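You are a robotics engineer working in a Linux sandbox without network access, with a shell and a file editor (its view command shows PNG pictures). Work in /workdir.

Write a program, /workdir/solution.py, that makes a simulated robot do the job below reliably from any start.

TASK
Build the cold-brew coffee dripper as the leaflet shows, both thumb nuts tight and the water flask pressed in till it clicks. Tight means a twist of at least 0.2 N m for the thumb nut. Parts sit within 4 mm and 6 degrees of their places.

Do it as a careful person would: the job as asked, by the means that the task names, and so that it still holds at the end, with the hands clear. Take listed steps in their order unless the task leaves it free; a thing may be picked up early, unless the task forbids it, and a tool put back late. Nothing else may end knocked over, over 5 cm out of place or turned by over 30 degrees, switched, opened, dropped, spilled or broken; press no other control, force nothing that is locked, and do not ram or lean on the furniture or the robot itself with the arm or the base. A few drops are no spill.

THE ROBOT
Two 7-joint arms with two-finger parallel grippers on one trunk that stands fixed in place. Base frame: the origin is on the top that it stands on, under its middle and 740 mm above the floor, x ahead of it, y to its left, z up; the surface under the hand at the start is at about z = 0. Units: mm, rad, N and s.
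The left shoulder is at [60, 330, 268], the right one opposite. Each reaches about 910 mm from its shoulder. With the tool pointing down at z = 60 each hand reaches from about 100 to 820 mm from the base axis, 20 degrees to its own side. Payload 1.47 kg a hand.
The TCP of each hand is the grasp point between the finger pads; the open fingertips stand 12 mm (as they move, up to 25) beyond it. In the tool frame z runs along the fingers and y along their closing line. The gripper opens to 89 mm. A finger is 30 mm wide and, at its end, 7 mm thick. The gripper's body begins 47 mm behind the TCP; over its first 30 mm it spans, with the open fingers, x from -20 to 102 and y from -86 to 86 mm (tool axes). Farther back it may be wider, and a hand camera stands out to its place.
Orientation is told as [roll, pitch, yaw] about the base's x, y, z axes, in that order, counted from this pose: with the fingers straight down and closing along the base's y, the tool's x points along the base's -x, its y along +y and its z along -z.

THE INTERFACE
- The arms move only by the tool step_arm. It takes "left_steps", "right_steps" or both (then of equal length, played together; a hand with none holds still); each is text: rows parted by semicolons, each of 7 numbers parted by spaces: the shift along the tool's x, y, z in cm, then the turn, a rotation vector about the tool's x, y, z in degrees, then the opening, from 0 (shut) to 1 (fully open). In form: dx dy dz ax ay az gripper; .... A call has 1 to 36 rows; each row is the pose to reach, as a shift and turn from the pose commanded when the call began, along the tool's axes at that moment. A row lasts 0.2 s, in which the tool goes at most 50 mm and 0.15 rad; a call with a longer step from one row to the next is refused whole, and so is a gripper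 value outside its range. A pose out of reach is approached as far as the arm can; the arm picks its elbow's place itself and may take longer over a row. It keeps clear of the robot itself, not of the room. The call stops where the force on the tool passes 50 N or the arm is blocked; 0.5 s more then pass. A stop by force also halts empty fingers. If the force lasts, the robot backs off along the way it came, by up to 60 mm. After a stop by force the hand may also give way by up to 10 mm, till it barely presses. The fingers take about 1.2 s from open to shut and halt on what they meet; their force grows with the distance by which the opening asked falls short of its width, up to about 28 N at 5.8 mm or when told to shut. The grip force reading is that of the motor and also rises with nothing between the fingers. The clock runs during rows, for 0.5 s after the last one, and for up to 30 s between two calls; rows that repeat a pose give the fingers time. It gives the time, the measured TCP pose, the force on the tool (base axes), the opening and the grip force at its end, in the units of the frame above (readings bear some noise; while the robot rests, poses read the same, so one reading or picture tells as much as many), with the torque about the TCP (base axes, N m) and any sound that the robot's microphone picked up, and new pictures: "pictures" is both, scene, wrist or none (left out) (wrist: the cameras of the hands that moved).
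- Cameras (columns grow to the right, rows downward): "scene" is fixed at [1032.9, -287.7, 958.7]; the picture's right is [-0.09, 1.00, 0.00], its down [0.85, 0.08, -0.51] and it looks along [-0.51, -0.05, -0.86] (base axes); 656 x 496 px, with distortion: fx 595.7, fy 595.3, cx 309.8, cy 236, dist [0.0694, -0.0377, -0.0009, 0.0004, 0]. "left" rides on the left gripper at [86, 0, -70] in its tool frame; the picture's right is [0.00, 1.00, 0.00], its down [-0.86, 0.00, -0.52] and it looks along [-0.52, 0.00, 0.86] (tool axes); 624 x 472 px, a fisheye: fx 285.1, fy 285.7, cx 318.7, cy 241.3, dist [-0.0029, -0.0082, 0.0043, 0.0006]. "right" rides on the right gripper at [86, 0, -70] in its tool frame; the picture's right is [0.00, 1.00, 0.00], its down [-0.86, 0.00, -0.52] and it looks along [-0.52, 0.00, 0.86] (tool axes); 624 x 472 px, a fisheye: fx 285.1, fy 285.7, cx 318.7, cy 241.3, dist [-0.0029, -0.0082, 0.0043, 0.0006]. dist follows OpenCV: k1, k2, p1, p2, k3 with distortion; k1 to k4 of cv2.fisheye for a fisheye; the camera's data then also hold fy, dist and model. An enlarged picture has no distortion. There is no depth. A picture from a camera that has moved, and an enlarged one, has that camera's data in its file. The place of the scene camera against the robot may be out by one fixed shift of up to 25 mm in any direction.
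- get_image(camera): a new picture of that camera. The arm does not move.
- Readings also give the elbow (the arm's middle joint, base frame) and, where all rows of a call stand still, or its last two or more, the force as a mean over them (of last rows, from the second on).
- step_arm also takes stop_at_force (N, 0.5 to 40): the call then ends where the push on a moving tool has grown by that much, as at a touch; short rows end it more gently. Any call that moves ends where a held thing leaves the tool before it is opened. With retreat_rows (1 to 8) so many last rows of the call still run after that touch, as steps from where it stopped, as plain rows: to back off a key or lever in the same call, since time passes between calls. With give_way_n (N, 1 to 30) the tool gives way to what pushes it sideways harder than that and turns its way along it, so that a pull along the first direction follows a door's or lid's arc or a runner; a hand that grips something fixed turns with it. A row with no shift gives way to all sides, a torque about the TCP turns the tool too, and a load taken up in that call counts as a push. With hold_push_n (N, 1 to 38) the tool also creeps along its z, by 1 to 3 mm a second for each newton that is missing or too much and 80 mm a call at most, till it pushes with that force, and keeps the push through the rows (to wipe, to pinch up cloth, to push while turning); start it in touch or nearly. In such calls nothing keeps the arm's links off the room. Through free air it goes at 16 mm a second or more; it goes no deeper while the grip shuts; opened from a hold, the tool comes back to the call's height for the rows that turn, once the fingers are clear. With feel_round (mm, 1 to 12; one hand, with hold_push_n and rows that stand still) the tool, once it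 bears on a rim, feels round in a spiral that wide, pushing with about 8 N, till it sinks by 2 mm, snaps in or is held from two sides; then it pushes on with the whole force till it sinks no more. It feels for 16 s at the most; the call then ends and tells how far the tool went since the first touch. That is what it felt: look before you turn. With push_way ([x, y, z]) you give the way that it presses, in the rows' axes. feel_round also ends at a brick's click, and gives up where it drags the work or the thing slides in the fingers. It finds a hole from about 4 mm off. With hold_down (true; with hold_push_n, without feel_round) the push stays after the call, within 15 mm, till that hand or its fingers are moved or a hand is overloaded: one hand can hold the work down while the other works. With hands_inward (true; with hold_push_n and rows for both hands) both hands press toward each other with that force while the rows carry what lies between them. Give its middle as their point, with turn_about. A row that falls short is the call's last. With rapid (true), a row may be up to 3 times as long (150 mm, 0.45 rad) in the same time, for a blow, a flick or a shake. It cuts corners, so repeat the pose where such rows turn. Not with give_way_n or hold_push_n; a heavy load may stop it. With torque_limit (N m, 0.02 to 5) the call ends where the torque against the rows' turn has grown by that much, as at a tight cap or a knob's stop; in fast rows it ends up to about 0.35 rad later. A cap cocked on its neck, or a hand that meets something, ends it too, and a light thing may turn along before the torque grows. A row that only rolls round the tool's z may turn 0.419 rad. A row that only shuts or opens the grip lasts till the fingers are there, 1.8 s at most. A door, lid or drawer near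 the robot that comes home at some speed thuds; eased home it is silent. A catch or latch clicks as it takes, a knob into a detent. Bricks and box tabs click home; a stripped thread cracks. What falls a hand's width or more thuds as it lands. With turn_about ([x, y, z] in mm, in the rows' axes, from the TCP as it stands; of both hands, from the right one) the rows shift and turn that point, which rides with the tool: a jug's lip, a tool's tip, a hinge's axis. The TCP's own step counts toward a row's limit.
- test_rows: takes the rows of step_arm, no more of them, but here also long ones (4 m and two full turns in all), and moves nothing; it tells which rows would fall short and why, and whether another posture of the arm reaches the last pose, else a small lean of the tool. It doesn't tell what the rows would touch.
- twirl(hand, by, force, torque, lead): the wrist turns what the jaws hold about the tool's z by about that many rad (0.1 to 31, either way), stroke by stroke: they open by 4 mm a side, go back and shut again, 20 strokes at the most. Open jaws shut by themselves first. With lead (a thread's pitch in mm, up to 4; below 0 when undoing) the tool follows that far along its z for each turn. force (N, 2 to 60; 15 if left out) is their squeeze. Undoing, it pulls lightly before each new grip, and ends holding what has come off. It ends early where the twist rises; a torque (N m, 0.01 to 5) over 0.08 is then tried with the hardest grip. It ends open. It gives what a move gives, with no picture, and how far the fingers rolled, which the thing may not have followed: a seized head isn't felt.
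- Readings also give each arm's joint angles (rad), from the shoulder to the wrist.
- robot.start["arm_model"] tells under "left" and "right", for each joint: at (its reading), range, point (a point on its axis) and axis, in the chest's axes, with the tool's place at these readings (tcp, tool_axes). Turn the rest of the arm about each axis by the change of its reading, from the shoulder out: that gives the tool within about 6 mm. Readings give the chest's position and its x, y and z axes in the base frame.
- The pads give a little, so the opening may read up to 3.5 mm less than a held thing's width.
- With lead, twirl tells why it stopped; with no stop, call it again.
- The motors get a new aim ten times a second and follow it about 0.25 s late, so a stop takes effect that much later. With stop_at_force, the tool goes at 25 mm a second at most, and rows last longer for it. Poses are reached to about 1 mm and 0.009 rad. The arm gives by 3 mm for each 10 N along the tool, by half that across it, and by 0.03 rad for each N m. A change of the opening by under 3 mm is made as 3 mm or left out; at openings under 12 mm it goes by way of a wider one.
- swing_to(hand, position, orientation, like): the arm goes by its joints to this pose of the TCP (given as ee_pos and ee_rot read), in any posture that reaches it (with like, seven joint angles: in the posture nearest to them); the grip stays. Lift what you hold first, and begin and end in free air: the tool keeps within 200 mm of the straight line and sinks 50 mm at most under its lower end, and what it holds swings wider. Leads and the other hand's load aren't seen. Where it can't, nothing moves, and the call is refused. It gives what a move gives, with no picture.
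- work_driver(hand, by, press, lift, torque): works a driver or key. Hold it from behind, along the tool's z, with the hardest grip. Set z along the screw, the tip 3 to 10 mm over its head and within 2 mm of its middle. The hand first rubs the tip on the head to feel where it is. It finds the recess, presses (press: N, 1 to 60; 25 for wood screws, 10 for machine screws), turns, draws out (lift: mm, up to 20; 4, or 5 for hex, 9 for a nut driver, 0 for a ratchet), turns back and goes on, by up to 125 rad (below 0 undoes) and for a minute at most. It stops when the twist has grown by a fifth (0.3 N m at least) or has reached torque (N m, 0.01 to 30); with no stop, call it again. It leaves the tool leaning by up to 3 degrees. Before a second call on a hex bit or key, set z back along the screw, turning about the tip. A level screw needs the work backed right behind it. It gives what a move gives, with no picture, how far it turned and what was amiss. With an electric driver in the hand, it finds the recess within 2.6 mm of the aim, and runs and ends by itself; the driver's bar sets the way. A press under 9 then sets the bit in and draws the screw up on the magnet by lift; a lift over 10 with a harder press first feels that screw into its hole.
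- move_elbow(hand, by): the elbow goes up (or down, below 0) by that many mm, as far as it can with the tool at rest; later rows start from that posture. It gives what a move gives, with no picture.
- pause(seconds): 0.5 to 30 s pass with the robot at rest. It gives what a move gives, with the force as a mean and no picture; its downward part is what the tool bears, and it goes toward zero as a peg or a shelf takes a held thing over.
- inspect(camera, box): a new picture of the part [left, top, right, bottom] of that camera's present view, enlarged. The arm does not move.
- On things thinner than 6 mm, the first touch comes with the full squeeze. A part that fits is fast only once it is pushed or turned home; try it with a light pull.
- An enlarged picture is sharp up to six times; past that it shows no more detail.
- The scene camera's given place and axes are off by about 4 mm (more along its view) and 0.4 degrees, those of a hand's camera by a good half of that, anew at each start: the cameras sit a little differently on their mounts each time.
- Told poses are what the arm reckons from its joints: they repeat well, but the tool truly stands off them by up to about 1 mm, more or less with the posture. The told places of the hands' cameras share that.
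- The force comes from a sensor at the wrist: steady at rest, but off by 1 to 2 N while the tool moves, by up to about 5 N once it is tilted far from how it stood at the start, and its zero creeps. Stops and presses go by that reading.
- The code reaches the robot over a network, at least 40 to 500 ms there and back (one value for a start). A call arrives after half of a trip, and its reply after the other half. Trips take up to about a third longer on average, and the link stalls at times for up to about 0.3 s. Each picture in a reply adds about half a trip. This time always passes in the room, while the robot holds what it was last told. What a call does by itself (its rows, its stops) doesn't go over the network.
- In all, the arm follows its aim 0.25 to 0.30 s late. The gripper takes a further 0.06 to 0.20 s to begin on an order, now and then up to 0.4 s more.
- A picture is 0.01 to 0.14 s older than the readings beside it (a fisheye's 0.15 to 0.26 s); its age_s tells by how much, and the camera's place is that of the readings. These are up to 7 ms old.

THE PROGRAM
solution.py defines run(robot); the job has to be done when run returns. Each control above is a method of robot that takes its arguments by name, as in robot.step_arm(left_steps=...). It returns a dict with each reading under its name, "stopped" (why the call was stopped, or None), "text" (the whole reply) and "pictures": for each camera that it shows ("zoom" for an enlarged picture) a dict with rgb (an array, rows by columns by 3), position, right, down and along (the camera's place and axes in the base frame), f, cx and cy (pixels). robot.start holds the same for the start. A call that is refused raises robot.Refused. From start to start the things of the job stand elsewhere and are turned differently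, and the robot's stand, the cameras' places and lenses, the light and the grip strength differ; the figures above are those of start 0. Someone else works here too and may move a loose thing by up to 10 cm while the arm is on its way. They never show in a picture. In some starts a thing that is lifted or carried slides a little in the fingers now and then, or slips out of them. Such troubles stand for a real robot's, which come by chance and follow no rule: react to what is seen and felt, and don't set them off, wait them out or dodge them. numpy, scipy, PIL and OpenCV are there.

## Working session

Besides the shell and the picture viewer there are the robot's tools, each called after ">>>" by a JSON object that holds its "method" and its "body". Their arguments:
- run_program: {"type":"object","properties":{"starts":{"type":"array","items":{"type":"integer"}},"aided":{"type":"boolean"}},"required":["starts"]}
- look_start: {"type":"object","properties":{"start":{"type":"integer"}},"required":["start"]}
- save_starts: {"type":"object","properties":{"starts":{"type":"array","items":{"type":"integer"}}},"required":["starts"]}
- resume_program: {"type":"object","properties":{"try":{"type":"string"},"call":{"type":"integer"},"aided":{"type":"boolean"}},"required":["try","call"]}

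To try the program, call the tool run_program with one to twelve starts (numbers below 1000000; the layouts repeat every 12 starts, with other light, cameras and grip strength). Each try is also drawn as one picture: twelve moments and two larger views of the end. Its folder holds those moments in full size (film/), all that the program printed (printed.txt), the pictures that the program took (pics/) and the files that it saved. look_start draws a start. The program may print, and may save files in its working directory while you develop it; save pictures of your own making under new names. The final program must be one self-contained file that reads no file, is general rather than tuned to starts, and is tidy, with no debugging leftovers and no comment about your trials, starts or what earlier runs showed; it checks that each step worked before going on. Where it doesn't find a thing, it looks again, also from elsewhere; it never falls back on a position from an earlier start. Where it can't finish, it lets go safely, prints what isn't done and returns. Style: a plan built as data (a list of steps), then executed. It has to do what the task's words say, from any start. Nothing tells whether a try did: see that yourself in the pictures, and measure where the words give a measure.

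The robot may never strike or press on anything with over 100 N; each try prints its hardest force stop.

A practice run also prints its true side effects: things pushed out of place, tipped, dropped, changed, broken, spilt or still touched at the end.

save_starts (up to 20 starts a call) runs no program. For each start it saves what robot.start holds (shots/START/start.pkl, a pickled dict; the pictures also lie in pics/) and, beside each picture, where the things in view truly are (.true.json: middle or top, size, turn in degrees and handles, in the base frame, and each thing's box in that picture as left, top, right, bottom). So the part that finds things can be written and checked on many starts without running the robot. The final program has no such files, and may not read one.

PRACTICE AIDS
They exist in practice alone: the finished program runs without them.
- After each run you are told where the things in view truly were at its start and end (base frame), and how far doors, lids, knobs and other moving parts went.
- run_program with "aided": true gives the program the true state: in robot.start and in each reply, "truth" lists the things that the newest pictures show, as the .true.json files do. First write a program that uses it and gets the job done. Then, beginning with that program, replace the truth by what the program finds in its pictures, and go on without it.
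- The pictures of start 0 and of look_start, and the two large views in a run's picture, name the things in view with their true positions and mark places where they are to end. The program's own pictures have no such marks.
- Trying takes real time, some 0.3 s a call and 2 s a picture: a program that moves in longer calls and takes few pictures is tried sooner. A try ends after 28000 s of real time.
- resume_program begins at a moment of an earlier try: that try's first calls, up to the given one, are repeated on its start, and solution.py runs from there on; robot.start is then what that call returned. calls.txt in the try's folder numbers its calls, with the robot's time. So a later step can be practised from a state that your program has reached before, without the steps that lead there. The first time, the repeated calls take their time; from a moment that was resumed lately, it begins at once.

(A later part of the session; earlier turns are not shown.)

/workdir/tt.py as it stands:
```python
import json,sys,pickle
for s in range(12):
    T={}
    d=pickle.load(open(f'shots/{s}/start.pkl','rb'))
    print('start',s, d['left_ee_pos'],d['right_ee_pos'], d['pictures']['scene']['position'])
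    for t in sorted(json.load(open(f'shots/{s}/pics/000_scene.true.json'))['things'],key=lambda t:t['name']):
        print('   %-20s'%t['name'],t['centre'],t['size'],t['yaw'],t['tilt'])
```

```bash
cd /workdir && cat src/30_vision.py src/40_arm.py; cat dev/v.py dev/meas.py dev/m3.py
```

```text
# ---------------------------------------------------------------- pictures


class View:
    """A picture with the pose of its camera (axes: right, down, along)."""

    def __init__(self, picture, camera, blinds=()):
        self.rgb, self.camera, self.blinds = picture["rgb"], camera, list(blinds)
        self.focal = np.array([picture["f"], picture.get("fy", picture["f"])])
        self.centre = np.array([picture["cx"], picture["cy"]])
        self.model, self.dist = picture.get("model"), picture.get("dist")
        self.tone = np.log(self.rgb.astype(np.float32) + 20)
        self.smoothed = {}

    @property
    def eye(self):
        return self.camera[:3, 3]

    def project(self, points):
        p = to_local(self.camera, points)
        off, depth = np.hypot(p[..., 0], p[..., 1]) + 1e-9, np.maximum(p[..., 2], 1e-3)
        if self.model == "fisheye":
            angle = np.arctan2(off, p[..., 2])
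            scale = angle * np.polyval([*self.dist[::-1], 1], np.minimum(angle, 1.4) ** 2) / off
        elif self.model:
            scale = np.polyval([self.dist[1], self.dist[0], 1], np.minimum(off / depth, 1) ** 2) / depth
        else:
            scale = 1 / depth
        return p[..., :2] * scale[..., None] * self.focal + self.centre

    def contains(self, pixels, border=3):
        size = np.array(self.rgb.shape[1::-1])
        inside = np.all((pixels > border) & (pixels < size - 1 - border), -1)
        if self.model == "fisheye":
            inside &= np.linalg.norm(pixels - self.centre, axis=-1) < 300 - border
        return inside

    def shows(self, points, others=()):
        """Which points lie in the picture, covered neither by the hand nor by other bodies."""
        seen = self.contains(self.project(points))
        for shape, pose, margin in [*self.blinds, *others]:
            if seen.any():
                seen[seen] = ~shape.hides(to_local(pose, points[seen]), to_local(pose, self.eye), margin)
        return seen

    def sample(self, image, pixels):
        flat = np.clip(pixels, -9, 9999).reshape(-1, 2).astype(np.float32)
        rows = np.resize(flat, (len(flat) // 1000 + 1, 1000, 2))
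        values = cv2.remap(image, rows, None, cv2.INTER_LINEAR, borderMode=cv2.BORDER_REPLICATE)
        return values.reshape(-1, *image.shape[2:])[:len(flat)].reshape(pixels.shape[:-1] + image.shape[2:])

    def smooth(self, sigma):
        if sigma not in self.smoothed:
            self.smoothed[sigma] = cv2.GaussianBlur(self.tone, (0, 0), sigma)
        return self.smoothed[sigma]

    def match_edges(self, points, tangents, reach):
        """Looks for an edge across each model edge, within reach (mm).

        Gives the direction in space in which each point would have to move, how far (mm),
        the size of a pixel there (mm) and how distinct the edge is (0 to 1).
        """
        rays = unit(points - self.eye)
        normals = unit(np.cross(tangents, rays))
        pixels = self.project(points)
        ahead = unit(self.project(points + 0.1 * tangents) - pixels)
        across = np.stack([-ahead[:, 1], ahead[:, 0]], 1)
        gain = np.sum((self.project(points + 0.1 * normals) - pixels) * across, 1) / 0.1
        gain = np.where(np.abs(gain) < 1e-3, 1e-3, gain)
        span = max(2.5, reach * np.median(np.abs(gain)))
        stride = max(0.5, span / 14)
        steps = np.arange(-np.ceil(span / stride) - 3, np.ceil(span / stride) + 4) * stride
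        image = self.smooth(0.8 if stride < 1 else 1.4 if stride < 2 else 2.4)
        grid = pixels[:, None] + steps[None, :, None] * across[:, None]
        strips = [self.sample(image, grid + k * max(1.5, stride) * ahead[:, None]) for k in (-2, -1, 0, 1, 2)]
        slopes = np.diff(np.mean(strips, 0), axis=1)
        slopes = np.linalg.norm(slopes[:, 1:] + slopes[:, :-1], axis=2) / (2 * stride) * max(1, stride)
        inner, offsets = slopes[:, 1:-1], steps[2:-2]
        peak = (inner >= slopes[:, :-2]) & (inner > slopes[:, 2:])
        distinct = inner ** 2 / (inner ** 2 + EDGE_SLOPE ** 2)
        best = np.argmax(peak * distinct * inner ** 0.25 * np.exp(-(offsets / span) ** 2), 1)
        row = np.arange(len(points))
        left, mid, right = (slopes[row, best + k] for k in range(3))
        found = offsets[best] + stride * np.clip((left - right) / (2 * (left + right - 2 * mid) - 1e-9), -0.5, 0.5)
        usable = peak[row, best] & (np.abs(np.sum(tangents * rays, 1)) < 0.97)
        return normals, found / gain, 1 / np.abs(gain), distinct[row, best] * usable


EDGE_SLOPE = 0.02


def visible_edges(shape, pose, view, others, spacing):
    points, tangents = shape.edges(to_local(pose, view.eye), spacing)
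    seen = view.shows(to_world(pose, points), others)
    return points[seen], tangents[seen]


# ---------------------------------------------------------------- the arms and hands as models

SIDES = ("right", "left")
SHOULDER = {"left": np.array([60.0, 330, 268]), "right": np.array([60.0, -330, 268])}
JOINT_SIGN = {"left": np.array([-1.0, 1, -1, 1, -1, 1, -1]), "right": np.ones(7)}
JOINT_LOW = np.array([-3.054, -2.024, -3.054, -0.052, -3.054, -1.658, -3.054])
JOINT_HIGH = np.array([3.054, 2.059, 3.054, 3.159, 3.054, 3.106, 3.054])
UPPER_ARM, FOREARM, WRIST = np.array([52.5, 0, 293]), np.array([-77.5, 0, 342.5]), np.array([-76, 0, 246.9])
POINTING_DOWN = np.diag([-1.0, 1, -1])
FULL_GAP = 88.9
PAD_LENGTH, PAD_HALF_WIDTH = 42.0, 15.0


def links(side, joints):
    """Axes of the seven links, and the places of the elbow, the wrist and the TCP."""
    joints = np.asarray(joints) * JOINT_SIGN[side]
    axes = [spin(2, joints[..., 0])]
    for k in range(1, 7):
        axes.append(axes[-1] @ spin(2 - k % 2, joints[..., k]))
    elbow = SHOULDER[side] + axes[2] @ UPPER_ARM
    wrist = elbow + axes[3] @ FOREARM
    return axes, elbow, wrist, wrist + axes[5] @ WRIST


def tool_pose(side, joints):
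    axes, _, _, tcp = links(side, joints)
    pose = np.zeros(tcp.shape[:-1] + (4, 4))
    pose[..., :3, :3], pose[..., :3, 3], pose[..., 3, 3] = axes[6] * [-1, -1, 1], tcp, 1
    return pose


def joint_room(joints):
    return np.minimum(joints - JOINT_LOW, JOINT_HIGH - joints)


def postures(side, pose):
    """Joint angles that reach a tool pose, in closed form for each angle of the last joint."""
    q7 = np.linspace(-2.9, 2.9, 146)
    wrist_axes = pose[:3, :3] @ spin(2, -q7 - np.pi)
    line = pose[:3, 3] - wrist_axes @ WRIST - SHOULDER[side]
    reach = np.linalg.norm(line, axis=1)
    upper, fore = np.linalg.norm(UPPER_ARM), np.linalg.norm(FOREARM)
    found = []
    with np.errstate(invalid="ignore"):
        q4 = (np.arccos((reach ** 2 - upper ** 2 - fore ** 2) / (2 * upper * fore))
              + angle_between(UPPER_ARM, FOREARM))
        in_forearm = unit(spin(1, -q4) @ UPPER_ARM + FOREARM)
        in_wrist = np.einsum("nji,nj->ni", wrist_axes, unit(line))
        for bend in (1, -1):
            q6 = wrap(bend * np.arccos(in_forearm[:, 2] / np.hypot(in_wrist[:, 0], in_wrist[:, 2]))
                      - np.arctan2(in_wrist[:, 0], in_wrist[:, 2]))
            unbent = np.einsum("nij,nj->ni", spin(1, q6), in_wrist)
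            q5 = wrap(np.arctan2(0, in_forearm[:, 0]) - np.arctan2(unbent[:, 1], unbent[:, 0]))
            m = wrist_axes @ spin(1, -q6) @ spin(2, -q5) @ spin(1, -q4)
            for s in (1, -1):
                found.append(np.stack([np.arctan2(s * m[:, 1, 2], s * m[:, 0, 2]), s * np.arccos(m[:, 2, 2]),
                                       np.arctan2(s * m[:, 2, 1], -s * m[:, 2, 0]), q4, q5, q6, q7], 1))
    found = np.concatenate(found) * JOINT_SIGN[side]
    return found[np.all(joint_room(found) > 0.1, 1)]


def strain(side, joints):
    """How awkward a posture is: a low elbow, twisted links, joints near their ends, a straight elbow or wrist."""
    elbow = links(side, joints)[1]
    return ((np.maximum(0, 520 - elbow[..., 2]) / 110) ** 2 + 0.25 * joints[..., 2] ** 2
            + 0.2 * np.abs(joints[..., 4]) + 8 * np.sum(np.maximum(0, 0.45 - joint_room(joints)) ** 2, -1)
            + 8 * np.maximum(0, 0.85 - joints[..., 3]) ** 2 + 5 * np.maximum(0, 0.4 - np.abs(joints[..., 5])) ** 2)


def follow(side, joints, poses):
    """The joint angles with which an arm follows tool poses, or None where it can't."""
    path = []
    for pose in poses:
        before = joints
        for _ in range(8):
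            axes, elbow, wrist, tcp = links(side, joints)
            miss = np.concatenate([(pose[:3, 3] - tcp) / 300, turn_vector(pose[:3, :3] @ (axes[6] * [-1, -1, 1]).T)])
            if np.linalg.norm(miss) < 1e-3:
                break
            hinges = np.array([axes[k][:, 2 - k % 2] for k in range(7)]) * JOINT_SIGN[side][:, None]
            levers = tcp - np.array([SHOULDER[side]] * 3 + [elbow, wrist, wrist, tcp])
            jacobian = np.hstack([np.cross(hinges, levers) / 300, hinges])
            joints = joints + jacobian @ np.linalg.solve(jacobian.T @ jacobian + 1e-4 * np.eye(6), miss)
        else:
            return None
        if joint_room(joints).min() < 0.05 or np.abs(joints - before).max() > 0.5:
            return None
        path.append(joints)


def straight(start, end, spacing=15.0):
    """Tool poses along the straight way from start to end, without the first."""
    distance, angle = apart(start, end)
    count = max(1, int(np.ceil(max(distance / spacing, angle / 0.12))))
    return [blend(start, end, (k + 1) / count) for k in range(count)]


def arm_balls(side, joints):
    """Middles of balls that fill an arm, from the shoulder to the flange; their radii are BALL_RADII."""
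    axes, elbow, wrist, tcp = links(side, joints)
    shoulder = SHOULDER[side]
    balls = [shoulder + axes[1] @ np.array(p, float) for p in ((0, 80, 0), (0, 80, 55), (0, 80, 110), (0, 20, 130))]
    balls += [shoulder + axes[2] @ np.array(p, float) for p in ((0, 0, 190), (25, 0, 245), (52, 0, 293))]
    balls += [elbow + axes[3] @ np.array([-77.5 * min(1, z / 80), 0, z]) for z in np.linspace(45, 342.5, 7)]
    balls += [(wrist + tcp) / 2 - axes[6][..., 2] * 115] + [tcp - axes[6][..., 2] * z for z in (245, 205, 170)]
    return np.stack(balls, -2)


BALL_RADII = np.array([47.0] * 4 + [45] * 3 + [44] * 7 + [42] * 4)
BALL_BULGES = np.array([10.0] * 4 + [30, 55, 60] + [60, 55, 35, 30, 40, 50, 50] + [15, 8, 5, 8])
FOREARM_BALLS, WRIST_BALLS = 7, 12


def fingertip(gap):
    """How far the fingertips stand beyond the TCP; they swing on links of 55 mm."""
    return np.sqrt(55 ** 2 - ((gap - 18) / 2) ** 2) - 30


class Hand:
    """The gripper at one opening, in the tool frame."""

    def __init__(self, gap):
        half, tip = gap / 2, fingertip(gap)
        knee_y = np.interp(gap, [0, 27, 58, 89], [52, 64, 74, 86])
        knee_z = np.interp(gap, [0, 27, 58, 89], [-38, -45, -53, -62])
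        root = tip - PAD_LENGTH

        def pair(*pieces):
            return [Taper(*[(z, -x, x, *sorted((s * y0, s * y1))) for z, x, y0, y1 in piece])
                    for piece in pieces for s in (1, -1)]

        fingers = pair([(tip, 15, half, half + 7), (tip - 11, 15, half, half + 7)],
                       [(tip - 11, 15.5, half, half + 13), (root, 15.5, half, half + 13)])
        linkage = pair([(root, 14, half + 3, half + 16), (-72, 14, 14, 26)],
                       [(root + 3, 9, half + 8, half + 18), (knee_z, 9, knee_y - 24, knee_y)],
                       [(knee_z, 7, knee_y - 24, knee_y + 2), (-88, 7, 40, max(52, knee_y - 18))])
        housing = Taper((-46, -23, 23, -52, 52), (-150, -38, 38, -46, 46))
        extras = [Taper((-78, -58, -25, -18, 18), (-117, -58, -25, -18, 18)),
                  Taper((-62, 75, 104, -18, 18), (-100, 80, 112, -18, 18)),
                  Taper((-85, 72, 90, -8, 8), (-125, 30, 48, -8, 8))]
        self.shape = Shape(*fingers, *linkage, housing)
        self.fine = Shape(*fingers).skin(5.2)
        self.coarse = Shape(*linkage, housing, *extras).skin(13)
        self.points = np.vstack([self.fine, self.coarse])
        self.radii = np.concatenate([np.zeros(len(self.fine)), np.full(len(self.coarse), 4.0)])


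@functools.cache
def hand_at(gap):
    return Hand(gap)


def hand(gap):
    return hand_at(round(min(max(gap, 0), FULL_GAP)))


import sys,glob,pickle
from PIL import Image, ImageDraw
exec(''.join(open(f).read() for f in sorted(glob.glob('/workdir/src/*.py'))))
np.set_printoptions(precision=3,suppress=True,linewidth=160)
def L(f): return pickle.load(open(f,'rb'))
def told(p): return frame(p['position'],Rotation.from_matrix(np.array([p['right'],p['down'],p['along']]).T).as_matrix())
def draw(view,bodies,spacing=1.5,scale=1,gain=1.3,others=()):
    im=np.clip(view.rgb*gain,0,255).astype('u1')
    if scale!=1: im=cv2.resize(im,None,fx=scale,fy=scale,interpolation=cv2.INTER_CUBIC)
    for k,(s,p) in enumerate(bodies):
        pts,_=visible_edges(s,p,view,others,spacing)
        for u in (view.project(to_world(p,pts))+.5)*scale-.5:
            cv2.circle(im,tuple(int(round(a*16)) for a in u),10,[(255,0,0),(0,255,0),(0,255,255),(255,0,255)][k%4],-1,cv2.LINE_AA,4)
    return im
def tile(ims,cols,out='/workdir/pics/m.png',size=None):
    if size: ims=[cv2.resize(i,(size,int(size*i.shape[0]/i.shape[1])),interpolation=cv2.INTER_AREA) for i in ims]
    h=max(i.shape[0] for i in ims);w=max(i.shape[1] for i in ims)
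    W=np.zeros((h*((len(ims)+cols-1)//cols),w*min(cols,len(ims)),3),'u1')
    for k,i in enumerate(ims): W[k//cols*h:k//cols*h+i.shape[0],k%cols*w:k%cols*w+i.shape[1]]=i
    Image.fromarray(W).save(out)
from v import *
from scipy.optimize import least_squares
def corners_of(shape): return shape
def joint(make,dims,free,pose,views,reaches=(4,3,2,1.5,1,.7,.5,.4),cal=None,fit_cal=False,viewsig=0,lathe=False,spacing=1.5,verbose=True,flat=False):
    """fit pose, free dims, (hand-eye), per-view shifts. dims Jacobian through nearest edge points"""
    dims=dict(dims); cal=np.eye(4) if cal is None else cal.copy(); nv=len(views); off=np.zeros((nv,3))
    for reach in reaches:
        shape=make(**dims); rows=[];res=[];wts=[];pix=[];vid=[]
        alts=[make(**{**dims,k:dims[k]+.05}) for k in free] if reach<=1.5 else []
        for i,v in enumerate(views):
            v.camera=shifted(v.told@cal,off[i])
            eye=to_local(pose,v.eye)
            pts,tan=visible_edges(shape,pose,v,(),spacing)
            if len(pts)<5: continue
            W=to_world(pose,pts); n,d,px,w=v.match_edges(W,tan@pose[:3,:3].T,reach)
            J=np.zeros((len(W),12+3*nv+len(free)))
            J[:,:3]=n; J[:,3:6]=np.cross(W-pose[:3,3],n)
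            J[:,6:9]=-n@v.camera[:3,:3]; J[:,9:12]=-np.cross(W-v.eye,n)@v.camera[:3,:3]; J[:,12+3*i:15+3*i]=-n
            from scipy.spatial import cKDTree
            def near(s):
                a,b=(np.vstack(z) for z in zip(*[q.edges(eye,.25) for q in s.solids]))
                j=cKDTree(np.hstack([a,2*np.abs(b)])).query(np.hstack([pts,2*np.abs(tan)]))[1]
                e=a[j]-pts; e-=b[j]*np.sum(e*(b[j]+tan*np.sign(np.sum(b[j]*tan,1))[:,None])/2,1)[:,None]
                return np.sum(e@pose[:3,:3].T*n,1)
            if alts:
                b0=near(shape)
                for k,a in enumerate(alts): J[:,12+3*nv+k]=np.clip((near(a)-b0)/.05,-2,2)
            rows.append(J);res.append(d);wts.append(w);pix.append(px);vid.append(np.full(len(d),i))
        J=np.vstack(rows);d=np.concatenate(res);w=np.concatenate(wts);px=np.concatenate(pix);vid=np.concatenate(vid)
        prior=np.r_[[1e-4]*3,[1e-1]*3,[1/9 if fit_cal else 1e12]*3,[1e4 if fit_cal else 1e16]*3,[1/viewsig**2 if viewsig and reach<2 else 1e12]*(3*nv),[1e-1]*len(free)]
        if flat: prior[3:5]=1e14
        P=np.diag(prior)
        if lathe: P[3:6,3:6]+=1e12*np.outer(pose[:3,2],pose[:3,2])
        cur=np.zeros(len(prior)); cur[12:12+3*nv]=off.ravel()
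        x=np.zeros(len(prior))
        for it in range(8):
            sig=np.maximum(px*.5,reach/3*.8**it); e=d-J@x; ww=w/(1+(e/sig)**2)**2/(px*1.5)**2
            H=J.T@(J*ww[:,None])+P; x=np.linalg.solve(H,J.T@(ww*d)-P@cur)
        pose=frame(pose[:3,3]+x[:3],turn(x[3:6])@pose[:3,:3]); cal=cal@frame(x[6:9],turn(x[9:12])); off+=x[12:12+3*nv].reshape(-1,3)
        for k,n in enumerate(free): dims[n]+=np.clip(x[12+3*nv+k],-1,1)
    e=d-J@x
    for i,v in enumerate(views): v.camera=shifted(v.told@cal,off[i])
    if verbose:
        sd=np.sqrt(np.diag(np.linalg.inv(H)))
        print('pose',pose[:3,3],np.degrees(Rotation.from_matrix(pose[:3,:3]).as_euler('xyz')),'inl',np.mean(w*(np.abs(e)<px)).round(2),'medres px',np.median(np.abs(e/px)[w>.5]).round(2))
        if fit_cal: print('cal',cal[:3,3],np.degrees(turn_vector(cal[:3,:3])))
        if viewsig: print('off',off.round(2).tolist())
        if free: print(' '.join('%s=%.2f(%.2f)'%(n,dims[n],sd[12+3*nv+k]) for k,n in enumerate(free)))
    return pose,dims,cal
def LV(f,cal=np.eye(4)):
    p=L(f); v=View(p,told(p)@cal); v.told=told(p); v.pic=p; return v
from meas import *
C=L('cal7.pkl'); C[0,'r']=L('cal0r.pkl')
def sphere(n):
    k=np.arange(n)+.5; z=1-2*k/n; a=k*np.pi*(3-5**.5); r=np.sqrt(1-z*z); return np.stack([r*np.cos(a),r*np.sin(a),z],1)
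def score(shape,pose,vs,reach):
    s=[]
    for v in vs:
        p,t=visible_edges(shape,pose,v,(),3)
        if len(p)<5: continue
        n,d,px,w=v.match_edges(to_world(pose,p),t@pose[:3,:3].T,reach); s.append(np.mean(w*np.exp(-(d/reach*2)**2)))
    return np.mean(s)
def init(shape,c,tilt,vs):
    best=[]
    for az in np.arange(0,360,10) if tilt else [0]:
        R=turn_onto(Z,heading(np.radians(az),np.radians(90-tilt))); P=frame(np.array(c)-R@shape.middle,R)
        best.append((score(shape,P,vs,3),P))
    return max(best,key=lambda b:b[0])[1]
def V(run,pat,cal): return [LV(f,cal) for f in sorted(glob.glob(f'../runs/{run}/{pat}.pkl'))]
M={}
def valve(n,rs,zs,rc,ri,d,H): return Shape(Lathe([(0,0),(1.5,0),(3,n),(rs,n),(rs,zs),(rc,zs),(rc,H),(ri,H),(ri,H-d),(0,H-d)]))
M['valve']=valve,dict(n=8,rs=12,zs=27,rc=20.5,ri=15.3,d=15,H=46),[('007_start10','valve?',(10,'l'),[330,96,23],95),('007_start9','valve?',(9,'l'),[255,9,34],0)]
def flask(rn,zn,zb,r,ri,H): return Shape(Lathe([(0,0),(rn,0),(rn,zn),(r,zb),(r,H),(ri,H),(ri,zb+2),(0,zb+2)],plain=(6,)))
M['flask']=flask,dict(rn=15,zn=17,zb=27,r=29,ri=26.5,H=85),[('007_start9','flask?',(9,'l'),[306,-76,40],90)]
def glass(rf,zf,r,ri,zc,H): return Shape(Lathe([(0,0),(rf,0),(rf,zf),(r,zf),(r,H),(ri,H),(ri,zc),(0,zc)]))
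M['glass']=glass,dict(rf=22,zf=22,r=27.5,ri=24.5,zc=44,H=70),[('007_start9','glass?',(9,'l'),[157,156,28],90),('007_start10','glass?',(10,'l'),[331,0,46],0)]
def carafe(r,zb,rn,zn,rl,H): return Shape(Lathe([(0,0),(r,0),(r,zb),(rn,zn),(rl,H),(rl-2,H),(rn-2,zn),(r-2,zb),(r-2,3),(0,3)],plain=(2,3,6,7,8)))
M['carafe']=carafe,dict(r=29,zb=52,rn=21.5,zn=68,rl=23.5,H=79),[('007_start10','carafe?',(10,'l'),[210,-170,50],0)]
def lid(rp,zp,r,zd,rk,rt,H): return Shape(Lathe([(0,0),(rp,0),(rp,zp),(r,zp),(r,zd-1),(r-1,zd),(rk,zd),(rt,H-2),(rt-2,H),(0,H)],plain=(5,)))
M['lid']=lid,dict(rp=26,zp=7,r=29,zd=13,rk=8,rt=9,H=30),[('007_start10','lid?',(10,'r'),[163,-252,22],20)]
def sieve(r,zd,rs,zk,rk,H): return Shape(Lathe([(0,0),(r,0),(r,zd),(rs,zd),(rs,zk),(rk,zk),(rk,H-1),(rk-1,H),(0,H)]))
M['sieve']=sieve,dict(r=23,zd=3,rs=3,zk=24,rk=7.5,H=40),[('007_start9','sieve?',(9,'l'),[340,29,31],0)]
def nut(r,ri,H): return Shape(Lathe([(ri,0),(r,0),(r,H),(ri,H)]))
M['nut']=nut,dict(r=13,ri=4.1,H=16),[('007_start10','nut?',(10,'r'),[673,-348,19],0)]
if __name__=='__main__':
  ims=[]
  for n in sys.argv[1:]:
    mk,D,sets=M[n]
    for run,pat,ck,c,tilt in sets:
        vs=V(run,pat,C[ck]); print(n,run,len(vs))
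        P=init(mk(**D),c,tilt,vs)
        P,_,_=joint(mk,D,[],P,vs,cal=C[ck],lathe=True,reaches=(4,3,2,2),verbose=False)
        P,D2,_=joint(mk,D,list(D),P,vs,cal=C[ck],lathe=True,reaches=(1.5,1.5,1.5,1.5,1,1,.6,.5,.4),viewsig=.3,spacing=1)
        ims+=[draw(v,[(mk(**D2),P)],2) for v in vs[:2]]
  tile(ims,4,size=480)
```

View /workdir/start0/pics/000_scene.png

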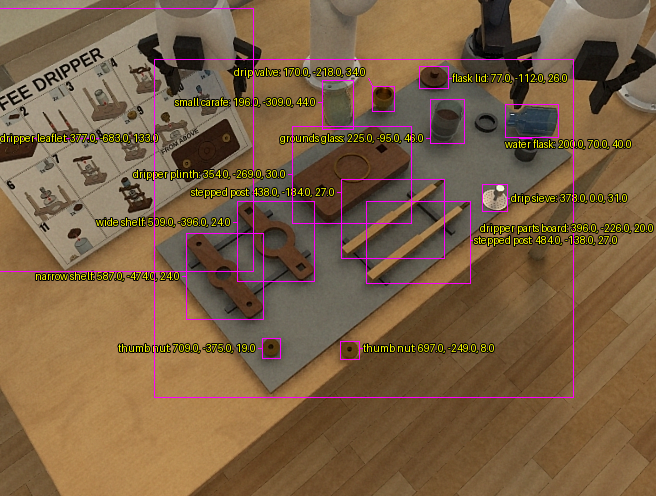

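```bash
cd /workdir && python3 tt.py; cat dev/lib0.py; ls start0/pics shots/0 shots/0/pics runs/007_start10 | head -120
```

```text
start 0 [462.0, -18.3, 364.9] [404.9, -496.9, 285.1] [1032.9 -287.7  958.7]
   drip sieve           [378.0, 0.0, 31.0] [46.0, 46.0, 40.0] -56.0 0
   drip valve           [170.0, -218.0, 34.0] [42.0, 42.0, 46.0] -98.0 0
   dripper leaflet      [377.0, -683.0, 133.0] [420.0, 193.0, 265.0] 137.0 0
   dripper parts board  [396.0, -226.0, 20.0] [740.0, 340.0, 39.0] 135.0 0
   dripper plinth       [354.0, -269.0, 30.0] [210.0, 110.0, 38.0] 135.0 0
   flask lid            [77.0, -112.0, 26.0] [58.0, 58.0, 30.0] 15.0 0
   grounds glass        [225.0, -95.0, 46.0] [55.0, 55.0, 70.0] 175.0 0
   narrow shelf         [587.0, -474.0, 24.0] [190.0, 54.0, 10.0] -135.0 0
   small carafe         [196.0, -309.0, 44.0] [58.0, 58.0, 79.0] 161.0 13
   stepped post         [438.0, -184.0, 27.0] [16.0, 16.0, 246.0] 51.0 90
   stepped post         [484.0, -138.0, 27.0] [16.0, 16.0, 246.0] 51.0 90
   thumb nut            [709.0, -375.0, 19.0] [27.0, 27.0, 16.0] -100.0 0
   thumb nut            [697.0, -249.0, 8.0] [27.0, 27.0, 16.0] 62.0 0
   water flask          [200.0, 70.0, 40.0] [58.0, 58.0, 85.0] -165.0 90
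   wide shelf           [509.0, -396.0, 24.0] [190.0, 74.0, 10.0] -135.0 0
start 1 [317.2, -43.7, 370.3] [346.9, -539.1, 354.1] [1160.2 -420.4  878.4]
   drip sieve           [185.0, -153.0, 31.0] [46.0, 46.0, 40.0] -174.0 0
   drip valve           [246.0, 11.0, 34.0] [42.0, 42.0, 46.0] -59.0 0
   dripper leaflet      [402.0, -713.0, 133.0] [420.0, 193.0, 265.0] 140.0 0
   dripper parts board  [396.0, -226.0, 20.0] [740.0, 340.0, 39.0] 135.0 0
   dripper plinth       [354.0, -269.0, 30.0] [210.0, 110.0, 38.0] 135.0 0
   flask lid            [113.0, -85.0, 26.0] [58.0, 58.0, 30.0] 135.0 0
   grounds glass        [262.0, -85.0, 46.0] [55.0, 55.0, 70.0] 135.0 0
   narrow shelf         [587.0, -474.0, 24.0] [190.0, 54.0, 10.0] -135.0 0
   small carafe         [127.0, -230.0, 45.0] [58.0, 58.0, 79.0] -125.0 17
   stepped post         [438.0, -184.0, 27.0] [16.0, 16.0, 246.0] 51.0 90
   stepped post         [484.0, -138.0, 27.0] [16.0, 16.0, 246.0] 51.0 90
   thumb nut            [450.0, -21.0, 8.0] [27.0, 27.0, 16.0] 45.0 0
   thumb nut            [629.0, -232.0, 19.0] [27.0, 27.0, 16.0] 2.0 0
   water flask          [328.0, -30.0, 40.0] [58.0, 58.0, 85.0] 175.0 90
   wide shelf           [509.0, -396.0, 24.0] [190.0, 74.0, 10.0] -135.0 0
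start 2 [463.0, -5.3, 355.0] [440.2, -495.8, 264.8] [1072.7 -215.2  901.5]
   drip sieve           [456.0, -25.0, 27.0] [46.0, 46.0, 40.0] -176.0 23
   drip valve           [356.0, 86.0, 17.0] [42.0, 42.0, 46.0] 23.0 67
   dripper leaflet      [388.0, -686.0, 133.0] [420.0, 193.0, 265.0] 137.0 0
   dripper parts board  [396.0, -226.0, 20.0] [740.0, 340.0, 39.0] 135.0 0
   dripper plinth       [354.0, -269.0, 30.0] [210.0, 110.0, 38.0] 135.0 0
   flask lid            [149.0, -45.0, 26.0] [58.0, 58.0, 30.0] 82.0 0
   grounds glass        [203.0, 93.0, 46.0] [55.0, 55.0, 70.0] 11.0 0
   narrow shelf         [587.0, -474.0, 24.0] [190.0, 54.0, 10.0] -135.0 0
   small carafe         [83.0, -130.0, 50.0] [58.0, 58.0, 79.0] 120.0 0
   stepped post         [438.0, -184.0, 27.0] [16.0, 16.0, 246.0] 52.0 90
   stepped post         [484.0, -138.0, 27.0] [16.0, 16.0, 246.0] 52.0 90
   thumb nut            [371.0, -424.0, 19.0] [27.0, 27.0, 16.0] -159.0 0
   thumb nut            [718.0, -283.0, 8.0] [27.0, 27.0, 16.0] -159.0 0
   water flask          [178.0, -292.0, 32.0] [58.0, 58.0, 85.0] -112.0 63
   wide shelf           [509.0, -396.0, 24.0] [190.0, 74.0, 10.0] -135.0 0
start 3 [384.4, -73.3, 302.9] [341.9, -519.6, 370.0] [1517.6 -488.6  944.3]
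   drip sieve           [403.0, 32.0, 26.0] [46.0, 46.0, 40.0] 128.0 19
   drip valve           [91.0, -181.0, 23.0] [42.0, 42.0, 46.0] -117.0 0
   dripper leaflet      [376.0, -657.0, 133.0] [420.0, 193.0, 265.0] 135.0 0
   dripper parts board  [396.0, -226.0, 20.0] [740.0, 340.0, 39.0] 135.0 0
   dripper plinth       [354.0, -269.0, 30.0] [210.0, 110.0, 38.0] 135.0 0
   flask lid            [185.0, 123.0, 20.0] [58.0, 58.0, 30.0] -166.0 14
   grounds glass        [334.0, -28.0, 46.0] [55.0, 55.0, 70.0] 79.0 0
   narrow shelf         [587.0, -474.0, 24.0] [190.0, 54.0, 10.0] -135.0 0
   small carafe         [165.0, -144.0, 50.0] [58.0, 58.0, 79.0] -52.0 0
   stepped post         [438.0, -184.0, 27.0] [16.0, 16.0, 246.0] 53.0 90
   stepped post         [484.0, -138.0, 27.0] [16.0, 16.0, 246.0] 53.0 90
   thumb nut            [704.0, -268.0, 8.0] [27.0, 27.0, 16.0] 178.0 0
   thumb nut            [516.0, -89.0, 11.0] [27.0, 27.0, 16.0] 130.0 21
   water flask          [208.0, -67.0, 40.0] [58.0, 58.0, 85.0] 134.0 90
   wide shelf           [509.0, -396.0, 24.0] [190.0, 74.0, 10.0] -135.0 0
start 4 [389.8, -31.7, 306.2] [330.2, -493.2, 370.3] [1121.7 -517.6  899.6]
   drip sieve           [368.0, 2.0, 31.0] [46.0, 46.0, 40.0] -92.0 0
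   drip valve           [177.0, 117.0, 23.0] [42.0, 42.0, 46.0] 128.0 0
   dripper leaflet      [404.0, -712.0, 133.0] [420.0, 193.0, 265.0] 123.0 0
   dripper parts board  [396.0, -226.0, 20.0] [740.0, 340.0, 39.0] 135.0 0
   dripper plinth       [354.0, -269.0, 30.0] [210.0, 110.0, 38.0] 135.0 0
   flask lid            [113.0, -85.0, 26.0] [58.0, 58.0, 30.0] 135.0 0
   grounds glass        [274.0, -109.0, 46.0] [55.0, 55.0, 70.0] -136.0 0
   narrow shelf         [587.0, -474.0, 24.0] [190.0, 54.0, 10.0] -135.0 0
   small carafe         [116.0, -227.0, 44.0] [58.0, 58.0, 79.0] -127.0 14
   stepped post         [438.0, -184.0, 27.0] [16.0, 16.0, 246.0] 57.0 90
   stepped post         [484.0, -138.0, 27.0] [16.0, 16.0, 246.0] 57.0 90
   thumb nut            [708.0, -371.0, 19.0] [27.0, 27.0, 16.0] -97.0 0
   thumb nut            [714.0, -457.0, 8.0] [27.0, 27.0, 16.0] 50.0 0
   water flask          [197.0, -146.0, 40.0] [58.0, 58.0, 85.0] -146.0 90
   wide shelf           [509.0, -396.0, 24.0] [190.0, 74.0, 10.0] -135.0 0
start 5 [318.6, -31.9, 370.6] [403.9, -497.5, 272.4] [548.6 433.2 987.7]
   drip sieve           [160.0, 96.0, 25.0] [46.0, 46.0, 40.0] -120.0 16
   drip valve           [204.0, 48.0, 28.0] [42.0, 42.0, 46.0] 110.0 67
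   dripper leaflet      [354.0, -698.0, 133.0] [420.0, 193.0, 265.0] 121.0 0
   dripper parts board  [396.0, -226.0, 20.0] [740.0, 340.0, 39.0] 135.0 0
   dripper plinth       [354.0, -269.0, 30.0] [210.0, 110.0, 38.0] 135.0 0
   flask lid            [88.0, -186.0, 21.0] [58.0, 58.0, 30.0] -43.0 16
   grounds glass        [284.0, -91.0, 46.0] [55.0, 55.0, 70.0] 23.0 0
   narrow shelf         [587.0, -474.0, 24.0] [190.0, 54.0, 10.0] -135.0 0
   small carafe         [190.0, -343.0, 28.0] [58.0, 58.0, 79.0] -36.0 92
   stepped post         [438.0, -184.0, 27.0] [16.0, 16.0, 246.0] 48.0 90
   stepped post         [484.0, -138.0, 27.0] [16.0, 16.0, 246.0] 48.0 90
   thumb nut            [474.0, -68.0, 19.0] [27.0, 27.0, 16.0] 70.0 0
   thumb nut            [343.0, -407.0, 19.0] [27.0, 27.0, 16.0] -152.0 0
   water flask          [134.0, 13.0, 40.0] [58.0, 58.0, 85.0] 144.0 90
   wide shelf           [509.0, -396.0, 24.0] [190.0, 74.0, 10.0] -135.0 0
start 6 [317.7, -46.0, 370.0] [347.4, -538.5, 348.4] [1213.9 -363.7  840.1]
   drip sieve           [211.0, 93.0, 31.0] [46.0, 46.0, 40.0] -66.0 0
   drip valve           [120.0, -72.0, 34.0] [42.0, 42.0, 46.0] -10.0 0
   dripper leaflet      [440.0, -704.0, 133.0] [420.0, 193.0, 265.0] 137.0 0
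   dripper parts board  [396.0, -226.0, 20.0] [740.0, 340.0, 39.0] 135.0 0
   dripper plinth       [354.0, -269.0, 30.0] [210.0, 110.0, 38.0] 135.0 0
   flask lid            [71.0, -160.0, 22.0] [58.0, 58.0, 30.0] -40.0 20
   grounds glass        [246.0, -96.0, 46.0] [55.0, 55.0, 70.0] -102.0 0
   narrow shelf         [587.0, -474.0, 24.0] [190.0, 54.0, 10.0] -135.0 0
   small carafe         [365.0, -20.0, 50.0] [58.0, 58.0, 79.0] 44.0 0
   stepped post         [438.0, -184.0, 27.0] [16.0, 16.0, 246.0] 48.0 90
   stepped post         [484.0, -138.0, 27.0] [16.0, 16.0, 246.0] 48.0 90
   thumb nut            [646.0, -245.0, 19.0] [27.0, 27.0, 16.0] -39.0 0
   thumb nut            [712.0, -287.0, 12.0] [27.0, 27.0, 16.0] 155.0 44
   water flask          [167.0, -241.0, 40.0] [58.0, 58.0, 85.0] -116.0 90
   wide shelf           [509.0, -396.0, 24.0] [190.0, 74.0, 10.0] -135.0 0
start 7 [318.9, -29.6, 370.5] [389.7, -496.6, 284.3] [1053.8 -246.9  986.3]
   drip sieve           [126.0, -122.0, 31.0] [46.0, 46.0, 40.0] -61.0 0
   drip valve           [173.0, 101.0, 23.0] [42.0, 42.0, 46.0] -108.0 0
   dripper leaflet      [392.0, -665.0, 133.0] [420.0, 193.0, 265.0] 137.0 0
   dripper parts board  [396.0, -226.0, 20.0] [740.0, 340.0, 39.0] 135.0 0
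   dripper plinth       [354.0, -269.0, 30.0] [210.0, 110.0, 38.0] 135.0 0
   flask lid            [98.0, -206.0, 17.0] [58.0, 58.0, 30.0] 50.0 5
   grounds glass        [262.0, -49.0, 46.0] [55.0, 55.0, 70.0] 153.0 0
   narrow shelf         [587.0, -474.0, 24.0] [190.0, 54.0, 10.0] -135.0 0
   small carafe         [208.0, -191.0, 50.0] [58.0, 58.0, 79.0] 4.0 0
   stepped post         [438.0, -184.0, 27.0] [16.0, 16.0, 246.0] 50.0 90
   stepped post         [484.0, -138.0, 27.0] [16.0, 16.0, 246.0] 50.0 90
   thumb nut            [586.0, -156.0, 8.0] [27.0, 27.0, 16.0] -168.0 0
   thumb nut            [627.0, -201.0, 11.0] [27.0, 27.0, 16.0] 152.0 22
   water flask          [123.0, 7.0, 40.0] [58.0, 58.0, 85.0] -89.0 90
   wide shelf           [509.0, -396.0, 24.0] [190.0, 74.0, 10.0] -135.0 0
start 8 [462.3, -27.0, 271.4] [317.3, -456.8, 370.1] [1266.2 -278.7  683.9]
   drip sieve           [130.0, 48.0, 27.0] [46.0, 46.0, 40.0] 14.0 27
   drip valve           [83.0, -175.0, 23.0] [42.0, 42.0, 46.0] 176.0 0
   dripper leaflet      [368.0, -650.0, 133.0] [420.0, 193.0, 265.0] 144.0 0
   dripper parts board  [396.0, -226.0, 20.0] [740.0, 340.0, 39.0] 135.0 0
   dripper plinth       [354.0, -269.0, 30.0] [210.0, 110.0, 38.0] 135.0 0
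   flask lid            [212.0, 96.0, 26.0] [58.0, 58.0, 30.0] 147.0 0
   grounds glass        [234.0, -169.0, 46.0] [55.0, 55.0, 70.0] 165.0 0
   narrow shelf         [587.0, -474.0, 24.0] [190.0, 54.0, 10.0] -135.0 0
   small carafe         [178.0, -286.0, 45.0] [58.0, 58.0, 79.0] -22.0 15
   stepped post         [438.0, -184.0, 27.0] [16.0, 16.0, 246.0] 53.0 90
   stepped post         [484.0, -138.0, 27.0] [16.0, 16.0, 246.0] 53.0 90
   thumb nut            [507.0, -81.0, 11.0] [27.0, 27.0, 16.0] 122.0 22
   thumb nut            [767.0, -332.0, 8.0] [27.0, 27.0, 16.0] 25.0 0
   water flask          [250.0, 9.0, 40.0] [58.0, 58.0, 85.0] -169.0 90
   wide shelf           [509.0, -396.0, 24.0] [190.0, 74.0, 10.0] -135.0 0
start 9 [384.6, -74.8, 354.1] [665.1, -330.2, 215.8] [1164.7 -380.2 1263.8]
   drip sieve           [340.0, 29.0, 31.0] [46.0, 46.0, 40.0] 12.0 0
   drip valve           [255.0, 9.0, 34.0] [42.0, 42.0, 46.0] -139.0 0
   dripper parts board  [396.0, -226.0, 20.0] [740.0, 340.0, 39.0] 135.0 0
   dripper plinth       [354.0, -269.0, 30.0] [210.0, 110.0, 38.0] 135.0 0
   flask lid            [78.0, -183.0, 20.0] [58.0, 58.0, 30.0] -169.0 14
   grounds glass        [157.0, 156.0, 28.0] [55.0, 55.0, 70.0] 46.0 90
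   narrow shelf         [587.0, -474.0, 24.0] [190.0, 54.0, 10.0] -135.0 0
   small carafe         [137.0, -255.0, 42.0] [58.0, 58.0, 79.0] -99.0 7
   stepped post         [438.0, -184.0, 27.0] [16.0, 16.0, 246.0] 55.0 90
   stepped post         [484.0, -138.0, 27.0] [16.0, 16.0, 246.0] 55.0 90
   thumb nut            [774.0, -427.0, 8.0] [27.0, 27.0, 16.0] 11.0 180
   thumb nut            [607.0, -149.0, 8.0] [27.0, 27.0, 16.0] 83.0 180
   water flask          [306.0, -76.0, 40.0] [58.0, 58.0, 85.0] -53.0 90
   wide shelf           [509.0, -396.0, 24.0] [190.0, 74.0, 10.0] -135.0 0
start 10 [461.5, -32.4, 300.8] [382.3, -514.6, 305.4] [1427.  -330.9 1066.1]
   drip sieve           [172.0, 92.0, 27.0] [46.0, 46.0, 40.0] -72.0 23
   drip valve           [330.0, 96.0, 23.0] [42.0, 42.0, 46.0] -34.0 95
   dripper leaflet      [343.0, -680.0, 133.0] [420.0, 193.0, 265.0] 135.0 0
   dripper parts board  [396.0, -226.0, 20.0] [740.0, 340.0, 39.0] 135.0 0
   dripper plinth       [354.0, -269.0, 30.0] [210.0, 110.0, 38.0] 135.0 0
   flask lid            [163.0, -252.0, 22.0] [58.0, 58.0, 30.0] 40.0 20
   grounds glass        [331.0, 0.0, 46.0] [55.0, 55.0, 70.0] -36.0 0
   narrow shelf         [587.0, -474.0, 24.0] [190.0, 54.0, 10.0] -135.0 0
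   small carafe         [210.0, -170.0, 50.0] [58.0, 58.0, 79.0] -126.0 0
   stepped post         [438.0, -184.0, 27.0] [16.0, 16.0, 246.0] 58.0 90
   stepped post         [484.0, -138.0, 27.0] [16.0, 16.0, 246.0] 58.0 90
   thumb nut            [673.0, -348.0, 19.0] [27.0, 27.0, 16.0] -8.0 0
   thumb nut            [722.0, -411.0, 19.0] [27.0, 27.0, 16.0] 24.0 0
   water flask          [117.0, -101.0, 40.0] [58.0, 58.0, 85.0] 134.0 90
   wide shelf           [509.0, -396.0, 24.0] [190.0, 74.0, 10.0] -135.0 0
start 11 [462.9, -5.9, 278.5] [413.6, -458.3, 303.3] [1684.7 -305.7 1262.1]
   drip sieve           [368.0, 11.0, 31.0] [46.0, 46.0, 40.0] 165.0 0
   drip valve           [135.0, 67.0, 17.0] [42.0, 42.0, 46.0] 49.0 67
   dripper leaflet      [349.0, -678.0, 133.0] [420.0, 193.0, 265.0] 147.0 0
   dripper parts board  [396.0, -226.0, 20.0] [740.0, 340.0, 39.0] 135.0 0
   dripper plinth       [354.0, -269.0, 30.0] [210.0, 110.0, 38.0] 135.0 0
   flask lid            [79.0, -106.0, 26.0] [58.0, 58.0, 30.0] -17.0 0
   grounds glass        [279.0, -110.0, 46.0] [55.0, 55.0, 70.0] -125.0 0
   narrow shelf         [587.0, -474.0, 24.0] [190.0, 54.0, 10.0] -135.0 0
   small carafe         [105.0, -212.0, 45.0] [58.0, 58.0, 79.0] 21.0 15
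   stepped post         [438.0, -184.0, 27.0] [16.0, 16.0, 246.0] 56.0 90
   stepped post         [484.0, -138.0, 27.0] [16.0, 16.0, 246.0] 56.0 90
   thumb nut            [693.0, -492.0, 8.0] [27.0, 27.0, 16.0] -125.0 0
   thumb nut            [620.0, -567.0, 8.0] [27.0, 27.0, 16.0] -145.0 0
   water flask          [191.0, -309.0, 32.0] [58.0, 58.0, 85.0] -149.0 63
   wide shelf           [509.0, -396.0, 24.0] [190.0, 74.0, 10.0] -135.0 0
import numpy as np, cv2, pickle
from scipy.spatial.transform import Rotation as Rot
from PIL import Image
R0=np.diag([-1.,1,-1])
def rpy2R(r): return Rot.from_euler('xyz',r).as_matrix()@R0
def R2rpy(R): return Rot.from_matrix(R@R0).as_euler('xyz')
def Rz(d): return Rot.from_euler('z',d,degrees=True).as_matrix()
def Ry(d): return Rot.from_euler('y',d,degrees=True).as_matrix()
def Rx(d): return Rot.from_euler('x',d,degrees=True).as_matrix()
class X:
    def __init__(s,robot):
        s.r=robot; s.last=robot.start
        s.p={h:np.array(robot.start[h+'_ee_pos']) for h in('left','right')}
        s.R={h:rpy2R(robot.start[h+'_ee_rot']) for h in('left','right')}
        s.g={'left':1,'right':1}
        s.n=0
    def go(s,h,p,R=None,g=None,step=40,**kw):
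        p=np.array(p,float); R=s.R[h] if R is None else R
        if g is not None: s.g[h]=g
        d=s.R[h].T@(p-s.p[h]); rv=Rot.from_matrix(s.R[h].T@R).as_rotvec()
        n=int(max(1,np.ceil(np.linalg.norm(d)/step),np.ceil(np.linalg.norm(rv)/.13)))
        rows=';'.join(' '.join('%.3f'%v for v in [*(d*i/n/10),*(np.degrees(rv)*i/n),s.g[h]]) for i in range(1,n+1))
        o=s.r.step_arm(**{h+'_steps':rows},**kw); s.last=o
        s.p[h]=p;s.R[h]=R
        e=np.array(o[h+'_ee_pos'])-p
        print(h,'go',p.round(1),'err',e.round(1),o['stopped'],o[h+'_contact_force'],o[h+'_finger_gap'])
        if o['stopped'] or np.linalg.norm(e)>3:
            print(o['text'])
            s.p[h]=np.array(o[h+'_ee_pos']); s.R[h]=rpy2R(o[h+'_ee_rot'])
        return o
    def save(s,name,pic):
        Image.fromarray(pic['rgb']).save(name+'.png')
        pickle.dump(pic,open(name+'.pkl','wb'))
    def shot(s,cam,name):
        o=s.r.get_image(camera=cam); s.save(name,o['pictures'][cam]); return o['pictures'][cam]
    def zoom(s,cam,box,name):
        o=s.r.inspect(camera=cam,box=[int(b) for b in box]); s.save(name,o['pictures']['zoom']); print(name,o['text']); return o['pictures']['zoom']
SHOULDER={'left':np.array([60.,330,268]),'right':np.array([60.,-330,268])}
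SIGN={'left':np.array([-1,1,-1,1,-1,1,-1.]),'right':np.ones(7)}
QLO=np.array([-3.054,-2.024,-3.054,-.052,-3.054,-1.658,-3.054]); QHI=np.array([3.054,2.059,3.054,3.159,3.054,3.106,3.054])
def rot(axis,a):
    a=np.asarray(a,float); c,s=np.cos(a),np.sin(a); M=np.zeros(a.shape+(3,3)); i,j=(axis+1)%3,(axis+2)%3
    M[...,axis,axis]=1; M[...,i,i]=M[...,j,j]=c; M[...,j,i]=s; M[...,i,j]=-s
    return M
def fk(h,q):
    q=np.asarray(q)*SIGN[h]
    R3=rot(2,q[...,0])@rot(1,q[...,1])@rot(2,q[...,2])
    E=SHOULDER[h]+R3@np.array([52.5,0,293]); R4=R3@rot(1,q[...,3])
    W=E+R4@np.array([-77.5,0,342.5]); R6=R4@rot(2,q[...,4])@rot(1,q[...,5])
    return W+R6@np.array([-76,0,246.9]), R6@rot(2,q[...,6]+np.pi), E, W
def wrap(a): return (a+np.pi)%(2*np.pi)-np.pi
def ik(h,p,R,q7=np.linspace(-3.03,3.03,152)):
    R6=R@rot(2,-q7-np.pi); v=p-R6@np.array([-76,0,246.9])-SHOULDER[h]; d=np.linalg.norm(v,axis=1); u=v/d[:,None]
    a,b=np.hypot(52.5,293),np.hypot(77.5,342.5)
    with np.errstate(invalid='ignore'):
        q4=np.arccos((d*d-a*a-b*b)/(2*a*b))+np.arctan2(52.5,293)+np.arctan2(77.5,342.5)
        w=(rot(1,-q4)@np.array([52.5,0,293])+np.array([-77.5,0,342.5]))/d[:,None]
        u6=np.einsum('nji,nj->ni',R6,u)
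        out=[]
        for s in (1,-1):
            q6=wrap(s*np.arccos(w[:,2]/np.hypot(u6[:,0],u6[:,2]))-np.arctan2(u6[:,0],u6[:,2]))
            u5=np.einsum('nij,nj->ni',rot(1,q6),u6)
            q5=wrap(np.arctan2(0,w[:,0])-np.arctan2(u5[:,1],u5[:,0]))
            R3=R6@rot(1,-q6)@rot(2,-q5)@rot(1,-q4)
            for t in (1,-1):
                out.append(np.stack([np.arctan2(t*R3[:,1,2],t*R3[:,0,2]),t*np.arccos(R3[:,2,2]),np.arctan2(t*R3[:,2,1],-t*R3[:,2,0]),q4,q5,q6,q7],1))
    Q=np.concatenate(out)*SIGN[h]
    return Q[np.all((Q>QLO+.05)&(Q<QHI-.05),1)]
def best_q(h,p,R):
    Q=ik(h,np.array(p,float),R)
    if not len(Q): return None
    E=fk(h,Q)[2]
    c=-E[:,2]/100+.3*np.abs(Q[:,2])+.15*np.abs(Q[:,4])+np.sum(np.maximum(0,.4-np.minimum(Q-QLO,QHI-Q))**2,1)*10
    return Q[np.argmin(c)]
CAMP=np.array([86,0,-70.7]); CAMR=np.array([[0,1,0],[-.856,0,-.517],[-.517,0,.856]]).T
def look_pose(target,dist,el,az,off=18,roll=0):
    """camera at azimuth az / elevation el from the target; target sits off degrees above the picture's middle"""
    R=Rz(az+180)@Ry(-(90-el))@Rz(roll)@Ry(31.1-off)@R0
    e,a=np.radians([el,az]); c=np.array(target)+dist*np.array([np.cos(e)*np.cos(a),np.cos(e)*np.sin(a),np.sin(e)])
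    return c-R@CAMP,R
def proj(pic,P):
    d=np.asarray(P,float)-pic['position']; x,y,z=d@pic['right'],d@pic['down'],d@pic['along']
    if pic.get('model')=='fisheye':
        r=np.hypot(x,y)+1e-9; t=np.arctan2(r,z); k=pic['dist']; s=t*(1+k[0]*t**2+k[1]*t**4+k[2]*t**6+k[3]*t**8)/r
    elif pic.get('model')=='radial':
        r2=(x*x+y*y)/z/z; k=pic['dist']; s=(1+k[0]*r2+k[1]*r2*r2)/z
    else: s=1/z
    return np.stack([pic['f']*x*s+pic['cx'],pic.get('fy',pic['f'])*y*s+pic['cy']],-1)
def swing(x,h,p,R):
    q=best_q(h,p,R)
    if q is None: print('no ik',p); return False
    try: o=x.r.swing_to(hand=h,position=[float(v) for v in p],orientation=[float(v) for v in R2rpy(R)],like=[float(v) for v in q])
    except x.r.Refused as e: print('refused',p,e); return False
    x.last=o; x.p[h]=np.array(p,float); x.R[h]=R
    print('swing',h,np.round(p),q.round(2),np.round(o[h+'_joint angles'],2),o['stopped'],(o[h+'_ee_pos']-np.array(p)).round(1),o['time'])
    return True
runs/007_start10:
calls.txt
carafe1.pkl
carafe1.png
carafe2.pkl
carafe2.png
film
film.png
flask1.pkl
flask1.png
flask2.pkl
flask2.png
foot0.pkl
foot0.png
foot1.pkl
foot1.png
foot2.pkl
foot2.png
foot3.pkl
foot3.png
glass0.pkl
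glass0.png
glass1.pkl
glass1.png
glass2.pkl
glass2.png
glass3.pkl
glass3.png
glass4.pkl
glass4.png
lcal0.pkl
lcal0.png
lcal1.pkl
lcal1.png
lcal2.pkl
lcal2.png
lcal3.pkl
lcal3.png
lid0.pkl
lid0.png
lid1.pkl
lid1.png
narrow0.pkl
narrow0.png
narrow1.pkl
narrow1.png
narrow2.pkl
narrow2.png
narrow3.pkl
narrow3.png
nut0.pkl
nut0.png
nut1.pkl
nut1.png
nut2.pkl
nut2.png
pics
post0.pkl
post0.png
post1.pkl
post1.png
post2.pkl
post2.png
post3.pkl
post3.png
printed.txt
rcal0.pkl
rcal0.png
rcal1.pkl
rcal1.png
rcal2.pkl
rcal2.png
rcal3.pkl
rcal3.png
rcal4.pkl
rcal4.png
solution.py
stud0.pkl
stud0.png
stud1.pkl
stud1.png
stud2.pkl
stud2.png
stud3.pkl
stud3.png
valve0.pkl
valve0.png
valve1.pkl
valve1.png
valve2.pkl
valve2.png
valve3.pkl
valve3.png
valve4.pkl
valve4.png
wide0.pkl
wide0.png
wide1.pkl
wide1.png
wide2.pkl
wide2.png
wide3.pkl
wide3.png

shots/0:
pics
start.pkl

shots/0/pics:
000_left.json
000_left.png
000_left.true.json
000_right.json
000_right.png
000_right.true.json
000_scene.json
000_scene.png
000_scene.true.json

start0/pics:
```

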